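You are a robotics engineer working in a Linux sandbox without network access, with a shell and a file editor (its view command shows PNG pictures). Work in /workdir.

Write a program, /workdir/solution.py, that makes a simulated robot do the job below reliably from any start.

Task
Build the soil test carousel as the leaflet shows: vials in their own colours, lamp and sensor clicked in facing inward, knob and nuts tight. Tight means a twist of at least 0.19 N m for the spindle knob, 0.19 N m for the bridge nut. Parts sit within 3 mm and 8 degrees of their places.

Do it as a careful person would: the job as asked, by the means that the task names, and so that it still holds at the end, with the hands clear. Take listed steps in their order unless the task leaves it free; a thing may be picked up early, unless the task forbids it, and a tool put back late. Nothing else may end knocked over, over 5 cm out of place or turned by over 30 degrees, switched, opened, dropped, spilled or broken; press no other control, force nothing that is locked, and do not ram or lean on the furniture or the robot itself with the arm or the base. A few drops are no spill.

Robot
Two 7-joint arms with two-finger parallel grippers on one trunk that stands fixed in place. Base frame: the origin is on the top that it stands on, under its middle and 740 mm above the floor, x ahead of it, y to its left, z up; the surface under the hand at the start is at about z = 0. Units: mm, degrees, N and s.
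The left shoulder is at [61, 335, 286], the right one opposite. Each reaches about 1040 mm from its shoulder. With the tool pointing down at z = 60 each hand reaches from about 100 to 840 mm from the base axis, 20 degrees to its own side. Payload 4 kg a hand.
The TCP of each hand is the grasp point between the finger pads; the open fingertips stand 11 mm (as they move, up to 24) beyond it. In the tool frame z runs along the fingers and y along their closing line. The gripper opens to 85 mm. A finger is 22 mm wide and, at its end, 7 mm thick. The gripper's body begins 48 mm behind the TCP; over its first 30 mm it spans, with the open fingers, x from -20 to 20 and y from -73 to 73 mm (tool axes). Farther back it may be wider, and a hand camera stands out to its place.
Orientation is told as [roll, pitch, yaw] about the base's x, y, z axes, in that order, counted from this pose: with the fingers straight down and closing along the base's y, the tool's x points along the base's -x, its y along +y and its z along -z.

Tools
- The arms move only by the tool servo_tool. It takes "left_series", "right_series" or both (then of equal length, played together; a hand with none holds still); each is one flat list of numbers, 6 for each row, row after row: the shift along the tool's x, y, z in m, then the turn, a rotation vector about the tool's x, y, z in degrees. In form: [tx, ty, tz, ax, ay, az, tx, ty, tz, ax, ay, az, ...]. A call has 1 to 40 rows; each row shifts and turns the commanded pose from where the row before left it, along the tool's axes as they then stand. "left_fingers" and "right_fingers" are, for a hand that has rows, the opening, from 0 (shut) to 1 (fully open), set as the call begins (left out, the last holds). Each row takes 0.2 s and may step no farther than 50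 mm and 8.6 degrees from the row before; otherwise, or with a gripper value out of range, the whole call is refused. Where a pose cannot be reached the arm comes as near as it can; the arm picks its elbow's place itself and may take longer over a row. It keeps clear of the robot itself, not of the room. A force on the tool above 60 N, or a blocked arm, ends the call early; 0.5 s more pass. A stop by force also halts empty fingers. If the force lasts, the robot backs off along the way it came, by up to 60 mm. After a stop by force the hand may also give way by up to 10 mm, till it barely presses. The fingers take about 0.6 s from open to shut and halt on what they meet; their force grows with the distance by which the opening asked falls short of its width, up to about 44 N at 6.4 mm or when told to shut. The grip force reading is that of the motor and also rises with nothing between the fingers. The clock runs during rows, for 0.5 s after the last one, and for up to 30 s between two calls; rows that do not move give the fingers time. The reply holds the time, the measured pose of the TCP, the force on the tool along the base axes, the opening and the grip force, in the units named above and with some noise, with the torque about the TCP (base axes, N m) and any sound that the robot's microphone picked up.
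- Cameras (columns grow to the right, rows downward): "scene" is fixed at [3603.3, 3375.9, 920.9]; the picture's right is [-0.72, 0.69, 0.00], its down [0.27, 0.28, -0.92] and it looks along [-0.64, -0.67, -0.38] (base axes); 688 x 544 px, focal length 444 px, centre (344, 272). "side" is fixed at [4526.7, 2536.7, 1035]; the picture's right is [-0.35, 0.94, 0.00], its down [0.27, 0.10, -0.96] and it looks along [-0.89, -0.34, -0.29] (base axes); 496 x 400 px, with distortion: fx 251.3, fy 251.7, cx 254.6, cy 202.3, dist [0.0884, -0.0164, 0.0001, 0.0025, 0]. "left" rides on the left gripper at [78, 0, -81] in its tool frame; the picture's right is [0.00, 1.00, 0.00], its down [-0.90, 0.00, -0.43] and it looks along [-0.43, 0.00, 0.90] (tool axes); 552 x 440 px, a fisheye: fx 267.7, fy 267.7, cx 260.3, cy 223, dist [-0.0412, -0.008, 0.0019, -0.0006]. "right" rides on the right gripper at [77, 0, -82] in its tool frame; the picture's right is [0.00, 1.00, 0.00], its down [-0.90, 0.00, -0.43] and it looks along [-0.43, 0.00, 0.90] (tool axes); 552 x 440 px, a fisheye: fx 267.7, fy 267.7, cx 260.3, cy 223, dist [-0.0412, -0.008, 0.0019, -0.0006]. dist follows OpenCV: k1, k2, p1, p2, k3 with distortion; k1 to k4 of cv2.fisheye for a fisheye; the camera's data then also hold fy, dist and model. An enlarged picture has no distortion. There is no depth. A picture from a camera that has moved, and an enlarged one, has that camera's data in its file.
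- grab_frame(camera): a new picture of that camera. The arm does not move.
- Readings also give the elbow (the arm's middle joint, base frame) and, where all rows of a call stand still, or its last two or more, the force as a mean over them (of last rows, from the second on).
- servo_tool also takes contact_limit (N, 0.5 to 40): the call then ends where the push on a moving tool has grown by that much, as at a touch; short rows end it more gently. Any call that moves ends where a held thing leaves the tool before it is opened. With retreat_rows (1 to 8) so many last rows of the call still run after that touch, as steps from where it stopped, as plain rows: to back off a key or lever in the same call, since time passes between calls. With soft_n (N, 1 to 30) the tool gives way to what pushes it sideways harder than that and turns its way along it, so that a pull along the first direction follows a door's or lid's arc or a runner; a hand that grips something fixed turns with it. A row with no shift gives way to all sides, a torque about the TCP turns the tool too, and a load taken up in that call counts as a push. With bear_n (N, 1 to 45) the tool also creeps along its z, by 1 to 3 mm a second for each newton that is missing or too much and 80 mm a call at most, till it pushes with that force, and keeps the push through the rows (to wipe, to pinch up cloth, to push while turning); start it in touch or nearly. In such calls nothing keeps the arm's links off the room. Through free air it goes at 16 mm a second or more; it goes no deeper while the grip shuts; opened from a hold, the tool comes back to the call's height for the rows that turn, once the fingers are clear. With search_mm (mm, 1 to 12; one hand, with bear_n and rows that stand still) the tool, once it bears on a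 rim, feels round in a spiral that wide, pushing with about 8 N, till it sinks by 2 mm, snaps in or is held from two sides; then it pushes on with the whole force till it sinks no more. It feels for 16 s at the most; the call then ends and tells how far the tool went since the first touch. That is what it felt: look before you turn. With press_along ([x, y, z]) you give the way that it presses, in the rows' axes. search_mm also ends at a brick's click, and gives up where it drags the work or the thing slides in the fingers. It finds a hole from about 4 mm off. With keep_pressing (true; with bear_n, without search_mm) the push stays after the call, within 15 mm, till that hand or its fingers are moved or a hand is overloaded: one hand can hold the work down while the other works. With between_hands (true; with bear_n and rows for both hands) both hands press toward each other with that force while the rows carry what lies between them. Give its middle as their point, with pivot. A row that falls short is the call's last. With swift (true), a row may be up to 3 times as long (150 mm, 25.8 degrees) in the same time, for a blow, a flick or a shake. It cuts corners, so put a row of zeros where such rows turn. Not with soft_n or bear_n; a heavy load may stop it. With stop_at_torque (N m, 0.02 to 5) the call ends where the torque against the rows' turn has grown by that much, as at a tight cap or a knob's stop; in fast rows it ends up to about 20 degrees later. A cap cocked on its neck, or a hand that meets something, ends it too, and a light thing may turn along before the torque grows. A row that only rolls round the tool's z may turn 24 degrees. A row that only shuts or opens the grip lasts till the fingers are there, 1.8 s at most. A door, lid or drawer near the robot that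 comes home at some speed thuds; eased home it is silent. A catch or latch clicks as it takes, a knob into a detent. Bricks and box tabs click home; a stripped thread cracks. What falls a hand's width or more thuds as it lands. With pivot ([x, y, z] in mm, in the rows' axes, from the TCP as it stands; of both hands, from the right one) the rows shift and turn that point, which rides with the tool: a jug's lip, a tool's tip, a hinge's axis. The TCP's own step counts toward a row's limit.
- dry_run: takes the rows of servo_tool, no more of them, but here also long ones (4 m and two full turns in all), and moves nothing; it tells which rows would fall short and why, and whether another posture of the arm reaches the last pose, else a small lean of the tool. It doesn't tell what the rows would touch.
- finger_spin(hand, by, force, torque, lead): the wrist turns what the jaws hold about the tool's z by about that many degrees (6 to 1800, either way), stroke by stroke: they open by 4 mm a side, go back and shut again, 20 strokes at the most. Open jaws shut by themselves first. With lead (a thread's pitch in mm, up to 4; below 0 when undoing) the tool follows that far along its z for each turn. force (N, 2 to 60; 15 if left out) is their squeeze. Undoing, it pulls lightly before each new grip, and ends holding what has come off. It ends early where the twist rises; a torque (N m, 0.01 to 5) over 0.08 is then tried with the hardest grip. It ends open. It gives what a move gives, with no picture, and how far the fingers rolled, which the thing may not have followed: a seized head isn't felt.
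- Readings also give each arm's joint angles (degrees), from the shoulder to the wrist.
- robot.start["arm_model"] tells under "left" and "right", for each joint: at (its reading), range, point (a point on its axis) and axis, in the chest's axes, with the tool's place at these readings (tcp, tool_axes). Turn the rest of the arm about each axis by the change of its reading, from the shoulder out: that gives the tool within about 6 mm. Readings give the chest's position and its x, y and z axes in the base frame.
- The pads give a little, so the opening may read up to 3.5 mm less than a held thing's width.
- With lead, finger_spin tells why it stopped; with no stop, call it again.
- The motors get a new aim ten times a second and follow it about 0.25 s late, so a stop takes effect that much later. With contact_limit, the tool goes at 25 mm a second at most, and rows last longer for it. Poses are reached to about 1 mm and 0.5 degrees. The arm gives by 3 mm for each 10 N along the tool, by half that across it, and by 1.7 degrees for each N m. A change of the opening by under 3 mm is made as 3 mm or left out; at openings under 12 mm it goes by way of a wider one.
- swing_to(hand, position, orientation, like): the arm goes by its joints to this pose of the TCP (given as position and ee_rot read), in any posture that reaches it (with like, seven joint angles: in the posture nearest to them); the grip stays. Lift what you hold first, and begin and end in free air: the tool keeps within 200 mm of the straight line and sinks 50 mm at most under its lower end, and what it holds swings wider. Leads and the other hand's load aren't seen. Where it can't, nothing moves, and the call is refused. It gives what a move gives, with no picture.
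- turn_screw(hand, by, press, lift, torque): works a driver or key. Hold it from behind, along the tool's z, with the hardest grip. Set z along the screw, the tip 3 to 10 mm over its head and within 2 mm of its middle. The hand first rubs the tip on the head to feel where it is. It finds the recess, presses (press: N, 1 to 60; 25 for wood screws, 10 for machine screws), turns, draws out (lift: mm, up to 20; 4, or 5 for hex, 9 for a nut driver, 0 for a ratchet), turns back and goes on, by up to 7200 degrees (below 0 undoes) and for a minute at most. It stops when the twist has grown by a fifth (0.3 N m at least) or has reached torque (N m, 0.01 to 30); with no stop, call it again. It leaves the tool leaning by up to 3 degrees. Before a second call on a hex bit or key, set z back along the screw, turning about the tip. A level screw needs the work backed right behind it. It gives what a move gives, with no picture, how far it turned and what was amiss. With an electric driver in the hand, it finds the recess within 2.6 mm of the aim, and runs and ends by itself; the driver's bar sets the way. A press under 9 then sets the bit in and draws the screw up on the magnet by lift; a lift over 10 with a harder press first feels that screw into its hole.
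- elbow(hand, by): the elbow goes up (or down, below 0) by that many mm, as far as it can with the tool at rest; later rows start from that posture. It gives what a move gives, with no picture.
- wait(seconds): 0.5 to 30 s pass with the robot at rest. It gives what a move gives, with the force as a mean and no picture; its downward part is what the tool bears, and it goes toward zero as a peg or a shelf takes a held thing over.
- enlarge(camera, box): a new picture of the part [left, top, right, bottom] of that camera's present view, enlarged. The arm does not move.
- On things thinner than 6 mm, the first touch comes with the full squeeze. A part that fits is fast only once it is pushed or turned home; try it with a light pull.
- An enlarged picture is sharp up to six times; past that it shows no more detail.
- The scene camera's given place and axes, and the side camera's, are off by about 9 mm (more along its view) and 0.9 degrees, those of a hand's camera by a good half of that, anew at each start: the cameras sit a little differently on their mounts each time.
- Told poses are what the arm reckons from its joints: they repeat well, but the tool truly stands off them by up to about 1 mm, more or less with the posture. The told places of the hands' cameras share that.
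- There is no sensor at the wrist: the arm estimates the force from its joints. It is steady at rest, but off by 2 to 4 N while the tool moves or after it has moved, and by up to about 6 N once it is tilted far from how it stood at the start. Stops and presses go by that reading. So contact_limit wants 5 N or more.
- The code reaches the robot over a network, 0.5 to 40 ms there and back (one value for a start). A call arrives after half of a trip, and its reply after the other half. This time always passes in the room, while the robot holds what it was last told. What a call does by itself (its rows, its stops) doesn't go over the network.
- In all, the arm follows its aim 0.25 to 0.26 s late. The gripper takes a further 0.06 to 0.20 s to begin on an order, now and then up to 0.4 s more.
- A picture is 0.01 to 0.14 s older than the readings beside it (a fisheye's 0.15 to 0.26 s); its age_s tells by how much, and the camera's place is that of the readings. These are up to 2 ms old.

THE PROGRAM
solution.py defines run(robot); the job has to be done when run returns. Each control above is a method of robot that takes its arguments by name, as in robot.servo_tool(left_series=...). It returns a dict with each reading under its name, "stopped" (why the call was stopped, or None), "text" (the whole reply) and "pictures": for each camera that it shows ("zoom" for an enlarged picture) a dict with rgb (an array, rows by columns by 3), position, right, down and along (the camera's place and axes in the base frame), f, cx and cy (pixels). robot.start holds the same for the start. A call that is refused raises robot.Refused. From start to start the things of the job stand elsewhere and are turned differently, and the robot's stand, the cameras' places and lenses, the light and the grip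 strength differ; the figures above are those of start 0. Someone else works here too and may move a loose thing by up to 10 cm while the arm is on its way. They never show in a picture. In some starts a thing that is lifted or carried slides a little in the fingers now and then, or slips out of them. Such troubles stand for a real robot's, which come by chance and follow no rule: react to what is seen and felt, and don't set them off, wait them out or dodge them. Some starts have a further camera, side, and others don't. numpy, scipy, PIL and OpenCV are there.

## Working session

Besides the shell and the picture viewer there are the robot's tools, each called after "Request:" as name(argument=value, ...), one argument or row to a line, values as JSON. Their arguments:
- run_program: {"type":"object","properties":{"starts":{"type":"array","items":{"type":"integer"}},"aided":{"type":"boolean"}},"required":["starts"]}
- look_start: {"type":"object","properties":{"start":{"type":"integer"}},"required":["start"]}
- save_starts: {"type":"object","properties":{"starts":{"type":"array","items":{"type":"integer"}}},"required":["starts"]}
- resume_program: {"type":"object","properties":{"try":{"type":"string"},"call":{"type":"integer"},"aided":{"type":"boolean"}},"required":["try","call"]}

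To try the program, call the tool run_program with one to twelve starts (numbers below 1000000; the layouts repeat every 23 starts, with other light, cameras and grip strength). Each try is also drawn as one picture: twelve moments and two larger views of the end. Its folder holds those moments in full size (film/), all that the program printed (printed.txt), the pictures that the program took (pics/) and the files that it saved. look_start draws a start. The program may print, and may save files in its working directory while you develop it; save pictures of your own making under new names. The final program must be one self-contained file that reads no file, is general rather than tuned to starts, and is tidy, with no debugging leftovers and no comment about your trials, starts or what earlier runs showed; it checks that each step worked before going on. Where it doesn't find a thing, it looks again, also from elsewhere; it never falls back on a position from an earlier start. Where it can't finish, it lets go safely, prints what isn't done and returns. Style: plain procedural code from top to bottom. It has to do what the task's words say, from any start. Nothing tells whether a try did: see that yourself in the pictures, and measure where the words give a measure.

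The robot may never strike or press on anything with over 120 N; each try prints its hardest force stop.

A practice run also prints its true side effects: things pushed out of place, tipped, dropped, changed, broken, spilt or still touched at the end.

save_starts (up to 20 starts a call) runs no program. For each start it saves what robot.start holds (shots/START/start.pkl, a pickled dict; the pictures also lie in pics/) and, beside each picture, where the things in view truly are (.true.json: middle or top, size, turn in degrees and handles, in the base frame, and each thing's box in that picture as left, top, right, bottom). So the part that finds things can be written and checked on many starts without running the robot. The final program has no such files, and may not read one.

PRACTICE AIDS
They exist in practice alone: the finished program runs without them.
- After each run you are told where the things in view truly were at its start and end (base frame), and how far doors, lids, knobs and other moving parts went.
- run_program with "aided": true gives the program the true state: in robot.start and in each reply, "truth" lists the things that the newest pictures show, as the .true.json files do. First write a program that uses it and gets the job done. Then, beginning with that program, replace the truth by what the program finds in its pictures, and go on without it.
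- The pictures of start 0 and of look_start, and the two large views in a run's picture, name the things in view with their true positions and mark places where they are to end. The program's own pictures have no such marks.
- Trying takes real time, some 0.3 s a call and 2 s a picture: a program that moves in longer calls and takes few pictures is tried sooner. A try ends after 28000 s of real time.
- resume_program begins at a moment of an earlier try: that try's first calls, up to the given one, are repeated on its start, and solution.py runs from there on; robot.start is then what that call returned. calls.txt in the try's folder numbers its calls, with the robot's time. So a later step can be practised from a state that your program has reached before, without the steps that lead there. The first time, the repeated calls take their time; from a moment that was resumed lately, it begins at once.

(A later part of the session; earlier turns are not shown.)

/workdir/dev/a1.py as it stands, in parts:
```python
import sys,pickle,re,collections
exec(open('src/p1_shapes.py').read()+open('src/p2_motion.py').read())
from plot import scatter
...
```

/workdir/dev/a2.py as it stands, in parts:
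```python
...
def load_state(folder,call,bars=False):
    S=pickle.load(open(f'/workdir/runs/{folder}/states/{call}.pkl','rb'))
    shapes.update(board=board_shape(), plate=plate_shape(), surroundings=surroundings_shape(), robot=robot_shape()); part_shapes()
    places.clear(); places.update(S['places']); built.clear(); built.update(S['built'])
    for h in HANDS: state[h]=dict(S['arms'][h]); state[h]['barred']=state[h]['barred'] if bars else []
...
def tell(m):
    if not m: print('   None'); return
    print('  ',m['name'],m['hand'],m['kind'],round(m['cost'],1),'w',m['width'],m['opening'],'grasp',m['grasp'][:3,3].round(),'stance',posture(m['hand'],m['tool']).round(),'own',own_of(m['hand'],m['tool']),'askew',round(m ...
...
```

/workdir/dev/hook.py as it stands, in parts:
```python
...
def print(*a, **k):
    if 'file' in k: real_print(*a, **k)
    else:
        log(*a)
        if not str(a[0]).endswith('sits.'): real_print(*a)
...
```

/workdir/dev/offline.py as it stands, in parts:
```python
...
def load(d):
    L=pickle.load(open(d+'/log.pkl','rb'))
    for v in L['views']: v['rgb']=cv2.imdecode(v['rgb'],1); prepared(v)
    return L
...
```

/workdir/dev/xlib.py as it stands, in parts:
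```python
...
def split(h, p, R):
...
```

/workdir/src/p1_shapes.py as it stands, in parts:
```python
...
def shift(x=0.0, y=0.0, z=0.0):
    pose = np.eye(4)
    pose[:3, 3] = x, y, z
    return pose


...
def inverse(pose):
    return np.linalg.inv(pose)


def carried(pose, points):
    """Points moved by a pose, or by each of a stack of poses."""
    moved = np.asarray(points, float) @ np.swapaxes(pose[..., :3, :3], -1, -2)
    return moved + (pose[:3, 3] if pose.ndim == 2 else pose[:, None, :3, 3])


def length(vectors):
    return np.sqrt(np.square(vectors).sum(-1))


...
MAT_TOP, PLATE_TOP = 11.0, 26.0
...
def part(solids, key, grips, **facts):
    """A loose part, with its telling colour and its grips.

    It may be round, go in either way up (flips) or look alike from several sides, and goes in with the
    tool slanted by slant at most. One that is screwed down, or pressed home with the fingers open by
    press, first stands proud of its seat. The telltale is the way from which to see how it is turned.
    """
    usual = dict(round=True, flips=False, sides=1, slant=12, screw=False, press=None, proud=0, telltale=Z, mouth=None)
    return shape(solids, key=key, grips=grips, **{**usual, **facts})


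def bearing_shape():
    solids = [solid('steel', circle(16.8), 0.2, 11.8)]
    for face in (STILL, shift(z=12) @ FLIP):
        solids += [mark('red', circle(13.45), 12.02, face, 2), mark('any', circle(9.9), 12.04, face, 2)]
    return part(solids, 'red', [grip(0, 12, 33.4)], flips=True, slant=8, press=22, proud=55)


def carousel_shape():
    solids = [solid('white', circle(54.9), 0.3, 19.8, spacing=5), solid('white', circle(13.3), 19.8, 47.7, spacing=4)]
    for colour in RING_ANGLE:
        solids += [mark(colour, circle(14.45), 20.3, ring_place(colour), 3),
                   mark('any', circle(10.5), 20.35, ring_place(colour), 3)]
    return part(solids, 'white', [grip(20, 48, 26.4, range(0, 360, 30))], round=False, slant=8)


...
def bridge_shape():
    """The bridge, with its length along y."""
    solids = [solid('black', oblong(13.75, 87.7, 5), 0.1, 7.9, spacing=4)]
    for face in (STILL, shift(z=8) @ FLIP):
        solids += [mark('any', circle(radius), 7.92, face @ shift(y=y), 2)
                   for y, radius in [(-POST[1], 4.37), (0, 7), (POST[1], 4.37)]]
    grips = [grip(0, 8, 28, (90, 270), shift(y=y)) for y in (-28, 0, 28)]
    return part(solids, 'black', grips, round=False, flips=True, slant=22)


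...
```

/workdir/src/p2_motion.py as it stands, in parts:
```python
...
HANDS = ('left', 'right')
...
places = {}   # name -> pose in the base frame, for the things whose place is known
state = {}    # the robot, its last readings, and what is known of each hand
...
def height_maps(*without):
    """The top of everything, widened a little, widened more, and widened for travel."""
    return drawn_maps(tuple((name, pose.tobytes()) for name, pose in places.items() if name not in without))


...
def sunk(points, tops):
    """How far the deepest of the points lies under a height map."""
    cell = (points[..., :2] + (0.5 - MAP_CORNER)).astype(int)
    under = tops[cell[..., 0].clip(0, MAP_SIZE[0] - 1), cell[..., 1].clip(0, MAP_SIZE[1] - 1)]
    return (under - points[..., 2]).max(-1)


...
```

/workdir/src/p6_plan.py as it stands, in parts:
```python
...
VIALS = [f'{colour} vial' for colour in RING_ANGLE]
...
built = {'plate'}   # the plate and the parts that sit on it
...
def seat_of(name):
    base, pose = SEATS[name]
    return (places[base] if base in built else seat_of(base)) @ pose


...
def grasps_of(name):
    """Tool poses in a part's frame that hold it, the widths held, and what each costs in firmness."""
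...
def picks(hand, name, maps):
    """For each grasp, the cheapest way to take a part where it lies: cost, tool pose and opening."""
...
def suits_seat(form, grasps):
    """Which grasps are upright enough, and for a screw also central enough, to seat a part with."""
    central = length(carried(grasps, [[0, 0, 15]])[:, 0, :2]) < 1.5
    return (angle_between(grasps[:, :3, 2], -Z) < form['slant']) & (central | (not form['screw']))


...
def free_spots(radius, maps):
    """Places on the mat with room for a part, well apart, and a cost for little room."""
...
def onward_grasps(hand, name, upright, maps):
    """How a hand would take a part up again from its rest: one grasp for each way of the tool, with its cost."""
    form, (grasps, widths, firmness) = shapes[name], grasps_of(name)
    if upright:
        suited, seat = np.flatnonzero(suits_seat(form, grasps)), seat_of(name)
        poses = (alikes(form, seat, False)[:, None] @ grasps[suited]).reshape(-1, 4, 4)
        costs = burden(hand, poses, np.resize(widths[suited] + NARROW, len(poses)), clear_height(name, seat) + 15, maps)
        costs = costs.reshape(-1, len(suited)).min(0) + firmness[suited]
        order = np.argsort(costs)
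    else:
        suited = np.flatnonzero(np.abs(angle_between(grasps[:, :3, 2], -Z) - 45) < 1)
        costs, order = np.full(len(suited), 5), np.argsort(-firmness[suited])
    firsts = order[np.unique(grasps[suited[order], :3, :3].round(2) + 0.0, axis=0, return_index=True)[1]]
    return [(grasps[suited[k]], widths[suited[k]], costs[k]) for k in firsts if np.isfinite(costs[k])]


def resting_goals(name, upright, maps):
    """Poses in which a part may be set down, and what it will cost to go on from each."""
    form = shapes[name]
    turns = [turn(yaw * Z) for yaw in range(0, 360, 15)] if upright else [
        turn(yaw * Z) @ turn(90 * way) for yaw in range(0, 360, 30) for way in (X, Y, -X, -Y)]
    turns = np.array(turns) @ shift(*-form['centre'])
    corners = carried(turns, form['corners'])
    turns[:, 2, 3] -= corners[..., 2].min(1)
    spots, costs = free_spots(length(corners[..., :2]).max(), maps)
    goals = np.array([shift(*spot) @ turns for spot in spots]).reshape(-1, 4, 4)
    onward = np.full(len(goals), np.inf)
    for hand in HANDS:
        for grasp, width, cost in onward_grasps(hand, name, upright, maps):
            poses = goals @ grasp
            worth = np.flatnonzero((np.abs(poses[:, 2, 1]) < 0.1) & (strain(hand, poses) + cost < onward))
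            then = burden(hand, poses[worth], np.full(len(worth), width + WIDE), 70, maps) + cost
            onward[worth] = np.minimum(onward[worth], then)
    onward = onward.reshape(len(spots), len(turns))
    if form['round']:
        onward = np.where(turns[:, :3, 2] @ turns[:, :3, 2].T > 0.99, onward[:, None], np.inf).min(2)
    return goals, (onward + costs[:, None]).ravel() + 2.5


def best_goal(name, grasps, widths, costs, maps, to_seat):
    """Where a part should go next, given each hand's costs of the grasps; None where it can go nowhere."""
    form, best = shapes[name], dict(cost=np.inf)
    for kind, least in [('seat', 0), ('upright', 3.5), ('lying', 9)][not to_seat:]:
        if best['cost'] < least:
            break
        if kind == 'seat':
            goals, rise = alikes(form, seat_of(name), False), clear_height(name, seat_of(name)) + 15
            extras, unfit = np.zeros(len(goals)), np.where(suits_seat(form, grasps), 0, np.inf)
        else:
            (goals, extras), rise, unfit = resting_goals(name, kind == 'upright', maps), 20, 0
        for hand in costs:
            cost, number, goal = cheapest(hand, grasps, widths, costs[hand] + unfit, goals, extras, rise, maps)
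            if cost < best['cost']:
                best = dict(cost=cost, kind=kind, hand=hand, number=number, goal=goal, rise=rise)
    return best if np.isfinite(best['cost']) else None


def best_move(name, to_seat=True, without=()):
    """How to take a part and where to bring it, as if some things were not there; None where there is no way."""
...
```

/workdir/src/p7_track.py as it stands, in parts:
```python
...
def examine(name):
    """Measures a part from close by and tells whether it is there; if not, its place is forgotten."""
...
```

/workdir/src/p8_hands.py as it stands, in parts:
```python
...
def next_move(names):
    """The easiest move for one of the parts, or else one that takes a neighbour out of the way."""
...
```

```bash
cd /workdir; grep -n "MOVE\|FIND\|Not done\|sits\." runs/020_start59/log.txt | cut -c1-170 | tail -42; tail -4 runs/020_start59/log.txt | cut -c1-150
```

```text
7:[47 93s] FIND ['bearing', 'carousel', 'knob'] None
42:[180 329s] MOVE bearing left seat cost 0.9 lean 0/0 w33/48 grasp [ 0.   0.  25.4] from (148.2,96.1,22.3 t180.0) to (0.0,0.0,26.0 t0.0) cpu 58
48:[194 348s] FIND ['bearing'] [493.4 202.6  20. ]
52:[210 372s] MOVE bearing left seat cost 0.9 lean 0/0 w33/48 grasp [ 0.   0.  25.4] from (61.1,30.8,38.4 t180.0) to (0.0,-0.0,26.0 t0.0) cpu 61
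85:[270 449s] The bearing sits.
86:[270 449s] MOVE carousel left seat cost 0.4 lean 0/0 w26/41 grasp [ 0. -0. 52.] from (-62.4,-184.6,10.7 t0.0) to (0.0,0.0,38.0 t0.0) cpu 65
92:[283 467s] FIND ['carousel'] [623.2 146.9  20. ]
95:[298 490s] MOVE carousel left seat cost 0.4 lean 0/0 w26/41 grasp [ 0.  0. 52.] from (-63.8,-186.1,11.3 t0.0) to (0.0,0.0,38.0 t0.0) cpu 69
109:[325 530s] The carousel sits.
110:[325 530s] MOVE knob left seat cost 0.5 lean 0/0 w25/40 grasp [ 0.   0.  35.1] from (184.4,-207.5,0.3 t0.0) to (0.0,0.0,86.0 t0.0) cpu 73
128:[361 772s] The knob sits.
129:[361 772s] MOVE green vial left seat cost 0.8 lean 20/20 w18/33 grasp [ 7.   0.  53.2] from (168.8,253.0,10.5 t0.0) to (39.0,0.0,41.9 t0.0) cpu 76
143:[392 813s] The green vial sits.
144:[392 813s] MOVE orange vial left seat cost 0.5 lean 0/0 w18/33 grasp [ 0.   0.  42.4] from (-71.7,144.3,10.7 t0.0) to (-19.6,33.7,41.9 t0.0) cpu 83
158:[424 860s] The orange vial sits.
159:[424 860s] MOVE red vial left seat cost 1.0 lean 20/20 w18/33 grasp [ 8.3  0.  44.9] from (21.9,359.5,10.5 t0.0) to (-39.0,-0.1,41.9 t0.0) cpu 87
173:[452 901s] The red vial sits.
174:[452 901s] MOVE purple vial left seat cost 0.7 lean 10/10 w18/33 grasp [ 3.9  0.  44.1] from (153.9,180.8,10.3 t0.0) to (-19.5,-33.8,41.9 t0.0) cpu 92
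188:[484 946s] The purple vial sits.
189:[484 946s] MOVE blue vial left upright cost 4.5 lean 30/30 w18/33 grasp [10.2  0.  51.7] from (43.7,403.9,-0.4 t0.0) to (-39.6,-210.1,10.4 t0.0) cpu 96
198:[507 990s] MOVE blue vial left seat cost 0.7 lean 10/10 w18/33 grasp [ 4.2  0.  46. ] from (-38.8,-210.2,10.8 t0.0) to (19.5,-33.8,41.9 t0.0) cpu 100
211:[534 1030s] The blue vial sits.
212:[534 1030s] MOVE bridge left lying cost 12.4 lean 30/60 w28/43 grasp [ -0.  -21.1  16. ] from (-12.9,228.5,33.1 t180.0) to (-43.1,-211.8,98.7 t90.0) cpu 106
222:[564 1086s] FIND ['bridge'] [709.7  147.84  99.26]
228:[700 1284s] MOVE nut 2 left upright cost 4.3 lean 30/30 w25/40 grasp [ 8.5  0.  32.8] from (169.7,339.5,10.9 t0.0) to (70.4,-209.7,10.6 t0.0) cpu 118
234:[712 1306s] FIND ['nut 2'] [570.4 307.9  20. ]
238:[733 1337s] MOVE yellow vial left lying cost 11.4 lean 33/30 w18/26 grasp [21.1  0.   9.8] from (68.3,359.5,11.9 t90.5) to (44.2,-209.7,19.9 t90.0) cpu 121
247:[760 1375s] MOVE yellow vial left upright cost 5.5 lean 37/52 w18/33 grasp [-17.7   0.   35.8] from (39.9,-209.4,19.9 t88.7) to (120.2,-89.6,10.4 t0.0) cpu 124
256:[783 1410s] MOVE yellow vial left seat cost 0.6 lean 0/0 w18/33 grasp [ 0.   0.  51.4] from (119.7,-88.5,10.7 t0.0) to (19.4,33.8,41.9 t0.0) cpu 127
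269:[811 1450s] The yellow vial sits.
270:[811 1450s] MOVE lamp left upright cost 6.2 lean 45/45 w30/45 grasp [ 0. 14. 36.] from (83.3,-432.3,12.5 t90.3) to (68.2,-211.0,10.7 t0.0) cpu 130
279:[837 1490s] MOVE lamp left seat cost 1.1 lean 0/0 w30/45 grasp [ 0.  -0.  65.7] from (68.8,-210.3,11.8 t0.0) to (26.2,-78.0,27.0 t0.0) cpu 133
303:[887 1553s] The lamp sits.
304:[887 1553s] MOVE sensor right lying cost 12.1 lean 12/0 w52/67 grasp [  2.  -18.8  26. ] from (-120.8,354.5,21.6 t77.5) to (-62.7,243.4,27.9 t90.0) cpu 139
313:[915 1603s] MOVE sensor left upright cost 5.5 lean 39/38 w30/45 grasp [ -0.  -10.3  35.2] from (-65.8,244.3,20.8 t77.4) to (19.0,-257.3,10.7 t0.0) cpu 142
322:[944 1652s] MOVE sensor left seat cost 1.0 lean 10/10 w30/45 grasp [-0.  -2.9 62.5] from (19.7,-257.0,11.1 t0.0) to (26.2,78.0,27.0 t0.0) cpu 145
345:[989 1717s] The sensor sits.
346:[989 1717s] MOVE spacer 1 left seat cost 1.0 lean 20/20 w18/33 grasp [-7.   0.  58.2] from (-89.1,-314.8,91.2 t180.0) to (-38.8,-74.0,26.0 t0.0) cpu 153
362:[1026 1774s] The spacer 1 sits.
363:[1026 1774s] MOVE spacer 2 left seat cost 0.6 lean 0/0 w18/33 grasp [ 0.   0.  61.4] from (-87.3,314.9,10.8 t0.0) to (-38.8,74.0,26.0 t0.0) cpu 159
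378:[1057 1828s] The spacer 2 sits.
393:[1129 1934s] Not done: bridge, nut 1, nut 2, funnel.
[1118 1911s]   search bridge 2 (-75.9,-110.0,19.5 t40.7) [0.87 0.58] 72.1
[1123 1918s]   search bridge 2 (-76.0,-110.4,19.7 t40.7) [0.87 0.58] 71.5
[1128 1924s]   search bridge 2 (-76.0,-110.6,19.9 t40.7) [0.87 0.58] 72.2
[1129 1934s] Not done: bridge, nut 1, nut 2, funnel.
```

```bash
cd /workdir; python - <<'E'
p='src/p1_shapes.py'; s=open(p).read()
s=s.replace("""    It may be round, go in either way up (flips) or look alike from several sides, and goes in with the
    tool slanted by slant at most. One""","""    It may be round, go in either way up (flips), look alike from several sides or rest on its side (lies),
    and goes in with the tool slanted by slant at most. One""")
s=s.replace("""One that is screwed down, or pressed home with the fingers open by
    press, first stands proud of its seat. The telltale is the way from which to see how it is turned.""","""One that is screwed down, or pressed home with the
    fingers open by press, first stands proud of its seat. From the telltale's way one sees how it is turned.""")
s=s.replace("usual = dict(round=True, flips=False, sides=1, slant=12, screw=False, press=None, proud=0, telltale=Z, mouth=None)",
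"usual = dict(round=True, flips=False, sides=1, lies=True, slant=12, screw=False, press=None, proud=0,\n                 telltale=Z, mouth=None)")
s=s.replace("flips=True, slant=8, press=22","flips=True, lies=False, slant=8, press=22")
s=s.replace("round=False, slant=8)","round=False, lies=False, slant=8)")
s=s.replace("for y in (-28, 0, 28)]\n    return part(solids, 'black', grips, round=False, flips=True, slant=22)","for y in (-56, -28, 0, 28, 56)]\n    return part(solids, 'black', grips, round=False, flips=True, lies=False, slant=22)")
open(p,'w').write(s)
p='src/p6_plan.py'; s=open(p).read()
s=s.replace("""    spots, costs = free_spots(length(corners[..., :2]).max(), maps)
    goals = np.array([shift(*spot) @ turns for spot in spots]).reshape(-1, 4, 4)
    onward = np.full(len(goals), np.inf)
""","""    spots, costs = free_spots(np.abs(corners[..., :2]).max(1).min(), maps)
    goals = np.array([shift(*spot) @ turns for spot in spots]).reshape(-1, 4, 4)
    footprints = carried(goals, np.vstack([form['corners'][::2], form['skin'][::7, 0]])) * [1, 1, 0]
    taken = np.where(sunk(footprints, maps[1]) > MAT_TOP + 0.5, np.inf, 0)
    onward = np.full(len(goals), np.inf)
""")
s=s.replace("return goals, (onward + costs[:, None]).ravel() + 2.5","return goals, (onward + costs[:, None]).ravel() + taken + 2.5")
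s=s.replace("('lying', 9)][not to_seat:]:","('lying', 9)][not to_seat:2 + form['lies']]:")
open(p,'w').write(s)
E
cat > dev/a3.py <<'E'
exec(open('/workdir/dev/a2.py').read().split("if __name__")[0])
load_state('020_start59',534); t=time.time()
tell(best_move('yellow vial')); tell(next_move(VIALS[1:2])); tell(best_move('bridge',to_seat=False)); print(time.time()-t)
load_state('020_start59',887); tell(best_move('sensor'))
f=sorted(glob.glob('/workdir/runs/020_start59/views/*examine.pkl'))[-1]; V=pickle.load(open(f,'rb'))
load_state('020_start59',1026); places.update(V['places']); places['bridge']=V['found']; built.add('spacer 2'); print(kit:=(inverse(places['plate'])@V['found']).round(2))
t=time.time(); tell(best_move('bridge')); print(time.time()-t)
cv2.imwrite('pics/m.png',cv2.imdecode(V['rgb'],1)[...,::-1])
E
OMP_NUM_THREADS=1 timeout 500 python dev/a3.py
```

```text
   yellow vial left lying 14.1 w 18 26 grasp [23.  0. 21.] stance [262. -34.  32.  31. -13.  39.] own [ 93. 150. 183.] askew -0.26 goal [612. 295.  20.] tilt 90
   yellow vial left lying 14.1 w 18 26 grasp [23.  0. 21.] stance [262. -34.  32.  31. -13.  39.] own [ 93. 150. 183.] askew -0.26 goal [612. 295.  20.] tilt 90
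   None
3.9990079402923584
   sensor right lying 11.5 w 52 67 grasp [  2. -17.  26.] stance [407.  84.  44. -12.   3. -12.] own [407. 401. 457.] askew 0.22 goal [359. 172.  28.] tilt 90
[[   0.67   -0.47   -0.57  -75.97]
 [   0.36    0.88   -0.31 -110.55]
 [   0.65    0.      0.76   19.95]
 [   0.      0.      0.      1.  ]]
   None
0.3887367248535156
```

View /workdir/pics/m.png

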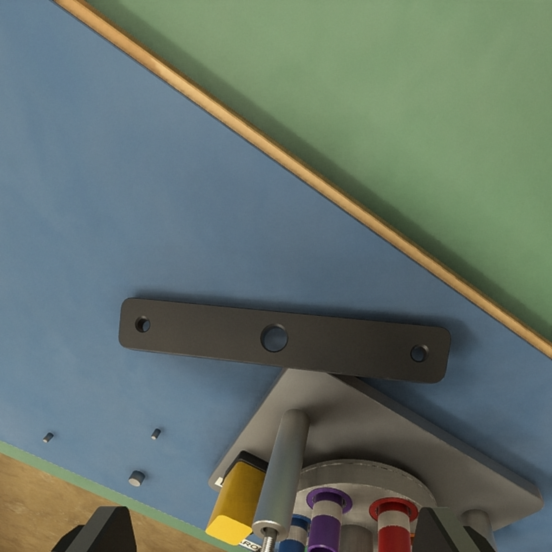

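```bash
cd /workdir; cat > dev/a3.py <<'E'
exec(open('/workdir/dev/a2.py').read().split("if __name__")[0])
load_state('020_start59',534); t=time.time()
maps=height_maps('bridge')
g,c=resting_goals('bridge',True,maps); print(len(g),np.isfinite(c).sum())
print([len(onward_grasps(h,'bridge',True,maps)) for h in HANDS])
print([np.isfinite(picks(h,'bridge',maps)[0]).sum() for h in HANDS], len(grasps_of('bridge')[0]))
print(places['bridge'].round(2))
E
OMP_NUM_THREADS=1 timeout 500 python dev/a3.py
```

```text
336 0
[10, 10]
[np.int64(482), np.int64(682)] 2240
[[  0.    -1.     0.   271.17]
 [ -1.    -0.    -0.   174.87]
 [  0.    -0.    -1.    33.07]
 [  0.     0.     0.     1.  ]]
```

```bash
cd /workdir; python - <<'E'
p='src/p6_plan.py'; s=open(p).read()
s=s.replace("""        suited, seat = np.flatnonzero(suits_seat(form, grasps)), seat_of(name)
""","""        tips = grasps[:, 2, 3] + 24 * grasps[:, 2, 2] - 11 * np.abs(grasps[:, 2, 0])
        suited, seat = np.flatnonzero(suits_seat(form, grasps) & (tips > 1)), seat_of(name)
""")
open(p,'w').write(s)
E
cat >> dev/a3.py <<'E'
t=time.time(); tell(best_move('bridge',to_seat=False)); print(time.time()-t)
m=best_move('bridge',to_seat=False); places['bridge']=m['goal']; built.update(['spacer 1','spacer 2']); tell(best_move('bridge'))
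load_state('020_start59',534); 
for k in range(8):
    m=next_move(['yellow vial']); tell(m)
    if m['name']=='yellow vial': state[m['hand']]['barred'].append(m['tool'])
    else: places[m['name']]=m['goal']
E
OMP_NUM_THREADS=1 timeout 500 python dev/a3.py
```

```text
336 62
[2, 2]
[np.int64(482), np.int64(682)] 2240
[[  0.    -1.     0.   271.17]
 [ -1.    -0.    -0.   174.87]
 [  0.    -0.    -1.    33.07]
 [  0.     0.     0.     1.  ]]
   bridge left upright 5.3 w 28 43 grasp [  0. -28.  26.] stance [285. -33.  51.  -0.   0.  33.] own [265. 309. 333.] askew 0.0 goal [709. 148.  11.] tilt 0
1.409421682357788
   bridge left seat 1.0 w 28 43 grasp [ -0. -28.  24.] stance [675. -13.  35.   0.  -0. -92.] own [715. 635. 675.] askew 0.0 goal [500. 149. 107.] tilt 0
   yellow vial left lying 14.1 w 18 26 grasp [23.  0. 21.] stance [262. -34.  32.  31. -13.  39.] own [ 93. 150. 183.] askew -0.26 goal [612. 295.  20.] tilt 90
   yellow vial left lying 14.7 w 18 26 grasp [-23.   0.  21.] stance [ 262.  -34.   32.   31.  -13. -141.] own [150.  93. 126.] askew 0.26 goal [699. 232.  20.] tilt 90
   bridge left upright 5.3 w 28 43 grasp [  0. -28.  26.] stance [285. -33.  51.  -0.   0.  33.] own [265. 309. 333.] askew 0.0 goal [709. 148.  11.] tilt 0
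   nut 2 left upright 4.6 w 25 40 grasp [ 9.  0. 33.] stance [267.  16.  44.  29.   8.   0.] own [138. 139. 210.] askew -0.0 goal [649. 178.  11.] tilt 0
   NoneTraceback (most recent call last):
  File "/workdir/dev/a3.py", line 13, in <module>
    if m['name']=='yellow vial': state[m['hand']]['barred'].append(m['tool'])
       ~^^^^^^^^
TypeError: 'NoneType' object is not subscriptable
```

```bash
cd /workdir; ls runs/020_start59 runs | tr '\n' ' '; grep -il "someone\|moved by\|nudg" runs/*/*.txt | head; cat dev/sum.py; sed -n 1,54p src/p3_camera.py
```

```text
runs: 003_start5 004_start6 005_start6 006_start6 007_start29 007_start52 007_start6 008_start29 009_start29 010_start6 011_start0 011_start14 012_start1 012_start10 012_start12 012_start13 012_start19 012_start2 012_start20 012_start3 012_start4 012_start5 012_start7 012_start8 013_start1 013_start6 014_start6 015_start1 016_start1 017_start0 017_start1 017_start3 017_start6 018_start6 019_start25 019_start27 019_start28 019_start30 019_start31 019_start32 019_start33 019_start34 019_start35 019_start36 019_start37 019_start42 020_start48 020_start55 020_start56 020_start58 020_start59 020_start60 021_start56  runs/020_start59: calls.txt cameras.pkl film film.png log.txt pics printed.txt solution.py states views import sys,re,collections
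for d in sys.argv[1:]:
    L=open(d+'/log.txt').read().split('\n')
    moves=collections.Counter(); 
    for l in L:
        m=re.search(r'MOVE (.*?) (left|right) (\w+) cost',l)
        if m: moves[m[1]]+=1
    print('==',d,{k:v for k,v in moves.items() if v>1})
    cur=''; stops=shown=0; pressing=False
    for l in L:
        if 'MOVE' in l: cur=re.search(r'MOVE (.*?) (left|right)',l)[1]
        if 'DRY' in l: stops+=1
        elif re.search(r'FIND|BAR|SWING|RETIGHTEN|Error|Not done|out of reach|left the|thud|crack',l) and "'carousel', 'knob'" not in l and not (pressing and 'left the' in l):
            shown+=1
            if shown<14: print('  ',cur,'|',re.sub(r'\{.*?\} | F \[.*?\]','',l)[:170])
        if 'PRESS' in l: pressing=True
        if 'MOVE' in l: pressing=False
        m=re.search(r'grasp (.*) (\d+)/(\d+) x(\S+) y(\S+) z(\S+) a(\S+)',l)
        if m and (abs(float(m[4]))>1.6 or abs(float(m[6]))>1 or abs(float(m[7]))>2 or int(m[2])<0.35*int(m[3])): print('  ',l[:120])
        if 'insert' in l and 'False' in l: print('  ',l[:120])
        m=re.search(r'misfit (.*) \[\s*(\S+)\s+(\S+)\s+(\S+)\s*\]',l)
        if m and (float(m[2])>1.8 or 1.4<abs(float(m[3]))<50 and m[1] not in('lamp','sensor') or float(m[4])>3): print('  ',l[:120])
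    print('   dry refusals',stops,'|',[l for l in L if 'built' in l or 'Not done' in l])


# ---------------------------------------------------------------- pictures

def camera_pose(picture):
    pose = shift(*picture['position'])
    pose[:3, :3] = Rotation.from_matrix(np.array([picture['right'], picture['down'], picture['along']]).T).as_matrix()
    return pose


def eye_of(view):
    """Where the camera of a view really stood."""
    return view['pose'] @ state[view['hand']]['mount']


def pixels(view, points):
    local = carried(inverse(eye_of(view)), points)
    if 'dist' in view:
        radius = np.maximum(length(local[..., :2]), 1e-9)
        angle = np.arctan2(radius, local[..., 2])
        scale = angle * np.polyval([*view['dist'][::-1], 1], angle ** 2) / radius
    else:
        scale = 1 / np.maximum(local[..., 2], 1e-3)
    return local[..., :2] * (view['f'] * scale)[..., None] + [view['cx'], view['cy']]


def sampled(image, spots):
    """The image at the given pixels, zero outside it."""
    flat = np.float32(spots.reshape(-1, 2).clip(-9, 9999))
    grid = np.resize(flat, (len(flat) // 1024 + 1, 1024, 2))
    values = cv2.remap(image, grid, None, cv2.INTER_LINEAR)
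    return values.reshape(-1, *image.shape[2:])[:len(flat)].reshape(*spots.shape[:-1], *image.shape[2:])


def in_frame(view, spots, margin=2):
    height, width = view['rgb'].shape[:2]
    return ((spots > margin) & (spots < [width - 1 - margin, height - 1 - margin])).all(-1)


def colour_cells(rgb):
    """Colours numbered by their cell in a cube of 64 steps a side."""
    return (rgb / 4).clip(0, 63).astype(np.int32) @ np.int32([4096, 64, 1])


def view_of(hand, picture):
    view = {key: picture[key] for key in ('rgb', 'f', 'cx', 'cy')}
    if picture.get('model') == 'fisheye':
        view['dist'] = picture['dist']
    smooth = cv2.GaussianBlur(np.float32(picture['rgb']), (0, 0), 0.8)
    view.update(hand=hand, pose=camera_pose(picture), tool=told(hand), smooth=smooth, cells=colour_cells(smooth),
                opening=min(OPEN, max(0, round(float(reading(hand, 'width'))))))
    return view
```

```bash
cd /workdir; cat src/p4_vision.py src/p5_search.py
```

```text
# ---------------------------------------------------------------- colours

PALETTE = [  # hue, saturation and brightness under a plain camera, each with its spread
    ('mat', 207, 3, 0.28, 0.035, 0.53, 0.20), ('mat', 209, 5, 0.30, 0.05, 0.33, 0.30),
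    ('table', 104, 6, 0.27, 0.03, 0.54, 0.20), ('table', 108, 8, 0.29, 0.04, 0.33, 0.30),
    ('wood', 34, 3, 0.48, 0.06, 0.65, 0.30),
    ('red', 3, 5, 0.74, 0.12, 0.55, 0.45), ('orange', 23, 3.5, 0.80, 0.12, 0.58, 0.45),
    ('yellow', 42, 3.5, 0.78, 0.12, 0.62, 0.45), ('green', 127, 8, 0.58, 0.14, 0.38, 0.50),
    ('teal', 175, 7, 0.58, 0.13, 0.42, 0.45), ('blue', 214, 4, 0.60, 0.13, 0.36, 0.50),
    ('purple', 280, 10, 0.44, 0.13, 0.36, 0.50), ('brass', 42, 4, 0.62, 0.12, 0.45, 0.50),
    ('red', 5, 4, 0.62, 0.12, 0.82, 0.25), ('orange', 25, 3, 0.65, 0.11, 0.88, 0.25),
    ('yellow', 44, 3, 0.64, 0.11, 0.90, 0.25), ('green', 118, 8, 0.42, 0.09, 0.63, 0.25),
    ('blue', 215, 4, 0.40, 0.11, 0.64, 0.25), ('purple', 286, 9, 0.32, 0.09, 0.62, 0.25),
    ('black', 38, 9, 0.17, 0.05, 0.25, 0.45), ('white', 40, 8, 0.18, 0.06, 0.70, 0.28),
    ('steel', 40, 14, 0.13, 0.06, 0.58, 0.35), ('steel', 200, 16, 0.12, 0.07, 0.42, 0.25)]
GROUND = ('mat', 'table', 'wood')
NEUTRAL = ('black', 'white', 'steel')
TONES = np.float32([[0.3, 0.3, 0.3], [0.8, -0.8, 0], [0.4, 0.4, -0.8]]).T   # brightness and two colour differences


def colour_tables(views):
    """For one camera, how likely each pixel value shows each colour; the mat tells its exposure and cast."""
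    points = carried(places['board'], [[x, y, MAT_TOP] for x in range(-130, 160, 9) for y in range(-340, 340, 9)])
    seen = np.vstack([sampled(view['rgb'], pixels(view, points[in_sight(view, points, scene())])) for view in views])
    gain = np.median(seen[seen[:, 2] >= seen[:, 0]], 0) / [0.385, 0.467, 0.535]
    noise = RANDOM.standard_t(6, (150000, 3))
    density = {}
    for colour, *figures in PALETTE:
        hue, saturation, brightness = (noise * figures[1::2]).T
        hsv = np.c_[(figures[0] + hue) % 360, (figures[2] + saturation).clip(0, 1), figures[4] * np.exp(brightness)]
        cells = colour_cells(cv2.cvtColor(np.float32([hsv]), cv2.COLOR_HSV2RGB)[0] * gain)
        counts = np.bincount(cells, minlength=64 ** 3).reshape(64, 64, 64)
        density[colour] = density.get(colour, 0) + gaussian_filter(np.float32(counts), 0.7).ravel()
    rivals = {colour: counts * (1 if colour in GROUND else 0.03 if colour in NEUTRAL else 0.2)
              for colour, counts in density.items()}
    total = sum(rivals.values()) + 0.05
    return {colour: counts / (counts + total - rivals[colour]) for colour, counts in density.items()}


def chance(view, colour, cells=None):
    """For each pixel, or for each of the given colour cells, how likely it shows that colour."""
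    return state[view['hand']]['colours'][colour][view['cells'] if cells is None else cells]


# ---------------------------------------------------------------- measuring by edges

def in_sight(view, points, others):
    """Which points a view shows, with the other things and the hand's own fingers in the way."""
    shown = in_frame(view, pixels(view, points), 4)
    blockers = [*others, (hand_shape(view['opening']), view['tool'])]
    shown[shown] = ~hidden(points[shown], eye_of(view)[:3, 3], blockers)
    return shown


def visible_edges(view, form, pose, others, rough=False):
    """The edges that a view shows: points and outward ways in the thing's frame, and the colour inside."""
    point, run, first, second, into_first, into_second = form['edges'].transpose(1, 0, 2)
    sight = unit(carried(inverse(pose), eye_of(view)[:3, 3]) - point)
    a, b = (first * sight).sum(1), (second * sight).sum(1)
    border = (a > 0) != (b > 0)
    crease = (np.minimum(a, b) > 0.2) & ((first * second).sum(1) < 0.5)
    grazed = border & ~(first.any(1) & second.any(1)) & (np.maximum(a, b) < 0.25)
    wanted = border & (form['edge_colour'] != 'any') if rough else border | crease
    keep = np.flatnonzero(wanted & ~grazed & (length(np.cross(run, sight)) > 0.3))
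    keep = keep[in_sight(view, carried(pose, point[keep]), [(form, pose), *others])]
    across = unit(np.cross(run, sight))
    across *= -np.sign((across * np.where((a > 0)[:, None], into_first, into_second)).sum(1))[:, None]
    return point[keep], across[keep], np.where(border, form['edge_colour'], 'any')[keep]


def edge_misses(view, pose, edges, reach):
    """For each edge point: where it is, its outward way, how far out the picture has the edge, and a weight."""
    points, across, colours = carried(pose, edges[0]), edges[1] @ pose[:3, :3].T, edges[2]
    eye = eye_of(view)
    grain = float(np.median((points - eye[:3, 3]) @ eye[:3, 2])) / view['f']
    reach = max(reach, 2.5 * grain)
    step = max(0.7 * grain, reach / 14)
    count = math.ceil(reach / step) + 3
    offsets = np.arange(-count, count + 1) * step
    spots = pixels(view, points[:, None] + offsets[:, None] * across[:, None])
    profile, inside = sampled(view['smooth'], spots), in_frame(view, spots)
    slope = length((profile[:, 2:] - profile[:, :-2]) @ TONES) * (inside[:, 2:] & inside[:, :-2])
    left, middle, right = slope[:, 1:-3], slope[:, 2:-2], slope[:, 3:-1]
    fitting = np.zeros_like(middle)
    for colour in set(colours) - {'any'}:
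        likely = chance(view, colour, colour_cells(profile[colours == colour]))
        inner, outer = likely[:, :-6] + likely[:, 1:-5], likely[:, 6:] + likely[:, 5:-1]
        fitting[colours == colour] = ((inner - outer) / 2).clip(0)
    strength = middle ** 2 / (middle ** 2 + 7 ** 2) * (middle >= left) * (middle > right)
    merit = strength * (0.3 + fitting) * (1 + 0.15 * np.log1p(middle)) * np.exp(-(offsets[3:-3] / reach) ** 2)
    pick = np.arange(len(points)), merit.argmax(1)
    bend = np.minimum(left[pick] - 2 * middle[pick] + right[pick], -1e-6)
    miss = offsets[3:-3][pick[1]] + step * (0.5 * (left[pick] - right[pick]) / bend).clip(-1, 1)
    return points, across, miss, strength[pick] * (0.4 + 0.6 * fitting[pick]), grain


def robust_step(rows, misses, weights, scales, slack, drift):
    """The step that best explains the misses, with the whole drift from the first guess held near slack."""
    step = np.zeros(len(slack))
    for _ in range(4):
        trust = weights / (1 + ((misses - rows @ step) / scales) ** 2) ** 2
        step = np.linalg.solve(rows.T @ (rows * trust[:, None]) + np.diag(slack ** -2.0),
                               rows.T @ (trust * misses) - drift / slack ** 2)
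    return step


def edge_rows(view, pose, edges, reach, pivot):
    """One view's part of a fit: how a step of the thing about the pivot moves each edge, and the misses."""
    points, across, miss, strength, grain = edge_misses(view, pose, edges, reach)
    weight = strength * min(1, 100 / len(points)) / (0.2 ** 2 + (0.5 * grain) ** 2)
    scale = np.full(len(points), max(0.5 * reach, 1.2 * grain))
    return np.c_[across, np.cross(points - pivot, across)], miss, weight, scale, strength


def fitted(form, pose, views, others, reaches=(3, 2, 1.5, 1, 0.7), slack=(8, 8, 8, 25, 25, 25), axes=STILL):
    """The pose at which the thing's edges lie on those in the views; slack is along and about the axes.

    Also gives how many of its edge points an average view bears out, and how many it should show.
    """
    frame = np.kron(np.eye(2), axes[:3, :3])
    slack = np.r_[slack[:3], np.radians(slack[3:]), [0.6 if len(views) > 1 else 0.001] * 3 * len(views)]
    drift, borne, count = np.zeros(len(slack)), 0.0, 0
    for turn_number, reach in enumerate(reaches):
        if turn_number % 2 == 0:
            edges = [visible_edges(view, form, pose, others, reach > 4) for view in views]
        pivot, parts = carried(pose, form['centre']), []
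        for view, seen, offset, own in zip(views, edges, drift[6:].reshape(-1, 3), np.eye(len(views))):
            if len(seen[0]):
                moves, *rest = edge_rows(view, shift(*offset) @ pose, seen, reach, pivot)
                parts.append((np.c_[moves @ frame, np.kron(own, moves[:, :3])], *rest))
        if not parts:
            break
        rows, misses, weights, scales, strengths = (np.concatenate(column) for column in zip(*parts))
        step = robust_step(rows, misses, weights, scales, slack, drift)
        drift += step
        pose = nudged(pose, frame @ step[:6], pivot)
        borne, count = np.sqrt(strengths) @ np.exp(-((misses - rows @ step) / (1.3 * scales)) ** 2), len(misses)
    return pose, borne / len(views), count / len(views)


def calibrate(views):
    """Finds the board, the plate and how each camera sits on its mount, with the arm's small error in each view."""
    names = ('board', 'plate')
    drift = np.zeros(6 * (4 + len(views)))
    for turn_number, reach in enumerate((24, 18, 14, 10, 7, 5, 5, 4, 3, 3, 2, 2, 1.5, 1, 0.8, 0.8)):
        arm_error = np.repeat([0.4, 0.0015], 3) * (1 if reach < 6 else 0.001)
        slack = np.r_[[30, 30, 0.01, 1e-5, 1e-5, 0.1] * 2, [5, 5, 10, 0.015, 0.015, 0.015] * 2, np.tile(arm_error, len(views))]
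        if turn_number % 4 == 0:
            edges = {(i, name): visible_edges(view, shapes[name], places[name], scene(name))
                     for i, view in enumerate(views) for name in names}
        parts = []
        for (i, name), seen in edges.items():
            if len(seen[0]):
                view, pivot = views[i], places[name][:3, 3]
                moves, *rest = edge_rows(view, places[name], seen, reach, pivot)
                eye = eye_of(view)
                swings = moves[:, 3:] + np.cross(pivot - eye[:3, 3], moves[:, :3])
                rows = np.zeros((len(moves), 4 + len(views), 6))
                rows[:, names.index(name)] = moves
                rows[:, 4 + i] = -np.c_[moves[:, :3] @ eye[:3, :3], swings @ eye[:3, :3]]
                rows[:, 2 + HANDS.index(view['hand'])] = rows[:, 4 + i]
                parts.append((rows.reshape(len(moves), -1), *rest[:3]))
        step = robust_step(*(np.concatenate(column) for column in zip(*parts)), slack, drift)
        drift += step
        steps = step.reshape(-1, 6)
        for name, move in zip(names, steps):
            places[name] = nudged(places[name], move, places[name][:3, 3])
        for hand, move in zip(HANDS, steps[2:]):
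            state[hand]['mount'] = state[hand]['mount'] @ nudged(STILL, move, np.zeros(3))
        for view, move in zip(views, steps[4:]):
            view['pose'] = view['pose'] @ nudged(STILL, move, np.zeros(3))
    places['surroundings'] = places['board']


# ---------------------------------------------------------------- finding the parts

def account_for(view, things, afresh=False):
    """Notes which pixels of a view the ground and the things explain, and which the things may hide."""
    if afresh:
        spots = np.int32(pixels(view, mat_rim(view)).round())
        mat = cv2.fillPoly(np.zeros(view['rgb'].shape[:2], np.uint8), [spots], 1)
        view['known'] = np.max([chance(view, 'wood'), chance(view, 'mat') * cv2.dilate(mat, np.ones((9, 9))),
                                chance(view, 'table') * (1 - cv2.erode(mat, np.ones((9, 9))))], 0)
        view['covered'] = np.zeros(mat.shape, bool)
        things = [*things, (hand_shape(view['opening']), view['tool'])]
    eye, masks = eye_of(view), {}
    for form, pose in things:
        for piece in form['solids']:
            corners = carried(pose, piece['corners'])
            ahead = (corners - eye[:3, 3]) @ eye[:3, 2] > 15
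            if ahead.sum() > 2 and piece['colour'] not in ('any', *GROUND):
                mask = masks.setdefault(piece['colour'], np.zeros(view['known'].shape, np.uint8))
                cv2.fillConvexPoly(mask, cv2.convexHull(np.int32(pixels(view, corners[ahead]).round())), 1)
    for colour, mask in masks.items():
        mask = cv2.dilate(mask, np.ones((5, 5)))
        for alike in NEUTRAL if colour in NEUTRAL else [colour]:
            view['known'] = np.maximum(view['known'], chance(view, alike) * mask)
        view['covered'] |= mask > 0


def mat_rim(view):
    """The part of the mat's rim that lies ahead of the camera."""
    corners = carried(places['board'] @ shift(12.5, 0, MAT_TOP), np.c_[oblong(156, 356), np.zeros(4)])
    rim = np.linspace(corners, np.roll(corners, -1, 0), 30, axis=1).reshape(-1, 3)
    eye = eye_of(view)
    return rim + eye[:3, 2] * (15 - (rim - eye[:3, 3]) @ eye[:3, 2]).clip(0)[:, None]


def gain(view, colour):
    """For each pixel, how much better that colour would explain it; steel may mirror anything."""
    better = chance(view, colour) - view['known']
    return np.where(view['covered'] | (colour == 'steel'), better.clip(-0.25), better)


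def candidates(form, views, middle, reach):
    """The likeliest places for a thing within reach of the middle, by its colour in all the views."""
    cell = 5
    axes = [np.arange(-half, half + 1, cell) for half in reach]
    ground = carried(middle, np.stack(np.meshgrid(*axes, [0], indexing='ij'), -1).reshape(-1, 3))
    heights = (8, 18, 30, 44, 60, 80, 105)
    votes, count = np.zeros((2, len(heights), len(ground)), np.float32)
    points = np.array([ground * [1, 1, 0] + height * Z for height in heights])
    for view in views:
        spots = pixels(view, points)
        weight = in_frame(view, spots) * (300 / length(points - view['pose'][:3, 3])) ** 2
        votes += sampled(gain(view, form['key']).clip(-0.5), spots) * weight
        count += weight
    votes *= sunk(points[:, :, None], height_maps(*set(places) - {'surroundings', 'robot'})[1]) < 0
    votes = (votes / (count + 0.7)).reshape(len(heights), len(axes[0]), -1)
    votes = gaussian_filter(votes.clip(0), (0.5, *[min(form['radius'], 30) / cell / 4] * 2)).ravel()
    points, found = points.reshape(-1, 3), []
    while len(found) < 4 and votes.max() > 0.04:
        found.append(points[votes.argmax()])
        votes[length((points - found[-1]) * [1, 1, 0.5]) < 10 + 0.6 * form['radius']] = 0
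    return found


def colour_scores(form, poses, views, gains, ground, count=150):
    """For each pose, the area in mm2 that it explains in an average view, and the area that it takes up."""
    pick = np.flatnonzero(form['skin_colour'] != 'any')
    share = max(1, len(pick) / count)
    pick = pick[np.arange(0, len(pick) - 0.5, share).astype(int)]
    points = carried(poses, form['skin'][pick, 0])
    normals = form['skin'][pick, 1] @ np.swapaxes(poses[:, :3, :3], 1, 2)
    layers = np.searchsorted(colours_of(form), form['skin_colour'][pick])
    scores, areas = np.zeros((2, len(poses)))
    for view, maps in zip(views, gains):
        spots = pixels(view, points)
        facing = (normals * unit(eye_of(view)[:3, 3] - points)).sum(-1).clip(0) * in_frame(view, spots)
        column, row = np.moveaxis((spots + 0.5).clip(0, np.array(maps.shape[:0:-1]) - 1).astype(int), -1, 0)
        scores += (facing * maps[layers, row, column]) @ form['skin_area'][pick]
        areas += facing @ form['skin_area'][pick]
    floor, tops = ground
    scores -= 0.03 * areas * ((sunk(points, floor) - 1.5).clip(0) + (-sunk(points, tops) - 3).clip(0))
    return scores * share / len(views), areas * share / len(views)


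def colours_of(form):
    return sorted(set(form['skin_colour']) - {'any'})


def jittered(form, poses, millimetres, degrees):
    """Each pose shifted and turned about the thing's centre by chance."""
    centres = carried(poses, form['centre'][None])[:, 0]
    turns = Rotation.from_rotvec(RANDOM.normal(0, degrees, (len(poses), 3)), degrees=True).as_matrix()
    moved = poses.copy()
    moved[:, :3, :3] = turns @ poses[:, :3, :3]
    moved[:, :3, 3] = centres + RANDOM.normal(0, millimetres, centres.shape) - moved[:, :3, :3] @ form['centre']
    return moved


def levelled(form, pose):
    """The nearest pose in which the thing's axis is plumb."""
    axis = pose[:3, 2] * math.copysign(1, pose[2, 2])
    step = np.r_[0, 0, 0, unit(np.cross(axis, Z)) * math.radians(angle_between(axis, Z))]
    return nudged(pose, step, carried(pose, form['centre']))


def twins(form, pose):
    """The poses in which a thing fills nearly the same space, in a group for each side that may be up."""
    centre, sector = shift(*form['centre']), 360 // form['sides']
    return [np.array([pose @ centre @ flip @ turn((angle + spin) * Z) @ inverse(centre)
                      for spin in ([0] if form['round'] else range(-sector // 2, sector // 2, 5))])
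            for flip in ([STILL] if form['flips'] else [STILL, FLIP]) for angle in range(0, 360, sector)]


def unlike(form, a, b):
    """The angle by which two poses of a thing differ in a way that matters."""
    tilt = angle_between(a[:3, 2], b[:3, 2])
    if form['flips']:
        return min(tilt, 180 - tilt)
    return tilt if form['round'] else apart(a, b)[1]


def climbed(form, poses, views, gains, ground, stages, swing=70):
    """The pose that explains most, reached by trial and error from the best of the given ones."""
    scores = colour_scores(form, poses, views, gains, ground, 150 if len(poses) > 100 else 1000)[0]
    for keep, millimetres in stages:
        poses = poses[np.argsort(-scores)[:keep]]
        litter = min(48, 192 // len(poses))
        young = jittered(form, np.repeat(poses, litter, 0), millimetres, millimetres * swing / form['radius'])
        young[::litter] = poses
        scores = colour_scores(form, young, views, gains, ground)[0].reshape(len(poses), litter)
        poses, scores = young[scores.argmax(1) + litter * np.arange(len(poses))], scores.max(1)
    return poses[scores.argmax()], scores.max()


def clearest(views, centre, count):
    """The views that show a place largest."""
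    views = [view for view in views if in_frame(view, pixels(view, centre), 8)]
    return sorted(views, key=lambda view: length(view['pose'][:3, 3] - centre) / view['f'])[:count]


def mouth_evidence(form, pose, views, others):
    """Above zero where the pictures show the open end dark inside, and the shut end even."""
    evidence = 0.0
    radius, height = form['mouth']
    ring = np.c_[circle(radius), np.full(len(circle(radius)), height + 0.3)]
    for sign, end in zip((1, -1), twins(form, pose)):
        rim, inside = carried(end[0], ring), carried(end[0], ring * [0.6, 0.6, 1])
        for view in views:
            facing = unit(eye_of(view)[:3, 3] - rim.mean(0)) @ end[0, :3, 2]
            if facing > 0.25 and in_sight(view, rim, others).mean() > 0.7:
                outer, inner = (sampled(view['smooth'], pixels(view, points)) @ TONES[:, 0] + 5 for points in (rim, inside))
                evidence += sign * facing * (np.clip(np.log(np.median(outer) / np.quantile(inner, 0.3)), 0, 0.4) - 0.17)
    return evidence


def search(name, centres, views, hint=None):
    """A part near one of the centres: its pose, how well it matches, and its lead over its best twin.

    The hint is a pose near the first centre that is tried in any case.
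    """
    form, others = shapes[name], scene(name, 'surroundings')
    ground = height_maps(*set(places) - {'surroundings', 'robot'})[0], height_maps(name)[0]
    rough, trials, results = [], [], []
    for centre in centres:
        near = clearest(views, centre, 5)
        if len(near) < 2:
            continue
        evidence = near, [np.array([gain(view, colour) for colour in colours_of(form)]) for view in near], ground
        seeds = np.array([shift(*centre) @ turn(heading * Z) @ turn(tilt * X) @ turn(spin * Z) @ shift(*-form['centre'])
                          for heading in range(0, 360, 15) for tilt, spin in
                          [(0, 0), (0, 7), (180, 0), (45, 0), (90, 0), (90, 90), (90, 180), (90, 270)]])
        seeds = jittered(form, np.repeat(seeds, 2, 0), 2 + form['radius'] / 12, 4)
        stages = [(24, 4), (24, 3), (16, 2.5), (12, 2), (8, 1.5), (4, 1), (2, 0.7)]
        rough.append((*climbed(form, seeds, *evidence, stages), evidence))
        if hint is not None and centre is centres[0]:
            rough.append((*climbed(form, hint[None], *evidence, [(1, 1)], 0), evidence))
            trials += [(hint, 70, evidence), (levelled(form, hint), 0, evidence)]
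    least = 0.6 * max([25] + [score for _, score, _ in rough])
    for pose, _, evidence in [entry for entry in rough if entry[1] > least]:
        starts = [(twin, 70) for twin in twins(form, pose)]
        starts += [(twin, 0) for twin in twins(form, levelled(form, pose))]
        for start, swing in starts:
            twin, score = climbed(form, start, *evidence, [(1, 2.5), (1, 1.5), (1, 0.7)], swing)
            if score > least:
                trials.append((twin, swing, evidence))
    reaches = [reach for reach in (12, 8, 6, 4.5) if reach < form['radius'] / 6] + [3, 2, 1.5, 1, 0.7]
    for pose, swing, evidence in trials:
        slack = (8, 8, 8, 25, 25, 25) if swing else (8, 8, 8, 0.01, 0.01, 25)
        pose, borne, count = fitted(form, pose, evidence[0], others, reaches, slack)
        score, area = np.ravel(colour_scores(form, pose[None], *evidence, 1000))
        merit = score / 25 + borne - (0.4 if swing else 0.37) * count
        merit += 60 * mouth_evidence(form, pose, evidence[0], others) if form['mouth'] else 0
        results.append((merit, pose, score / max(area, 1), borne / max(count, 1)))
    if not results:
        return None, (0, 0), 0.0
    merit, pose, *match = max(results, key=lambda result: result[0])
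    return pose, match, merit - max([result[0] for result in results if unlike(form, result[1], pose) > 40] + [-99])
```

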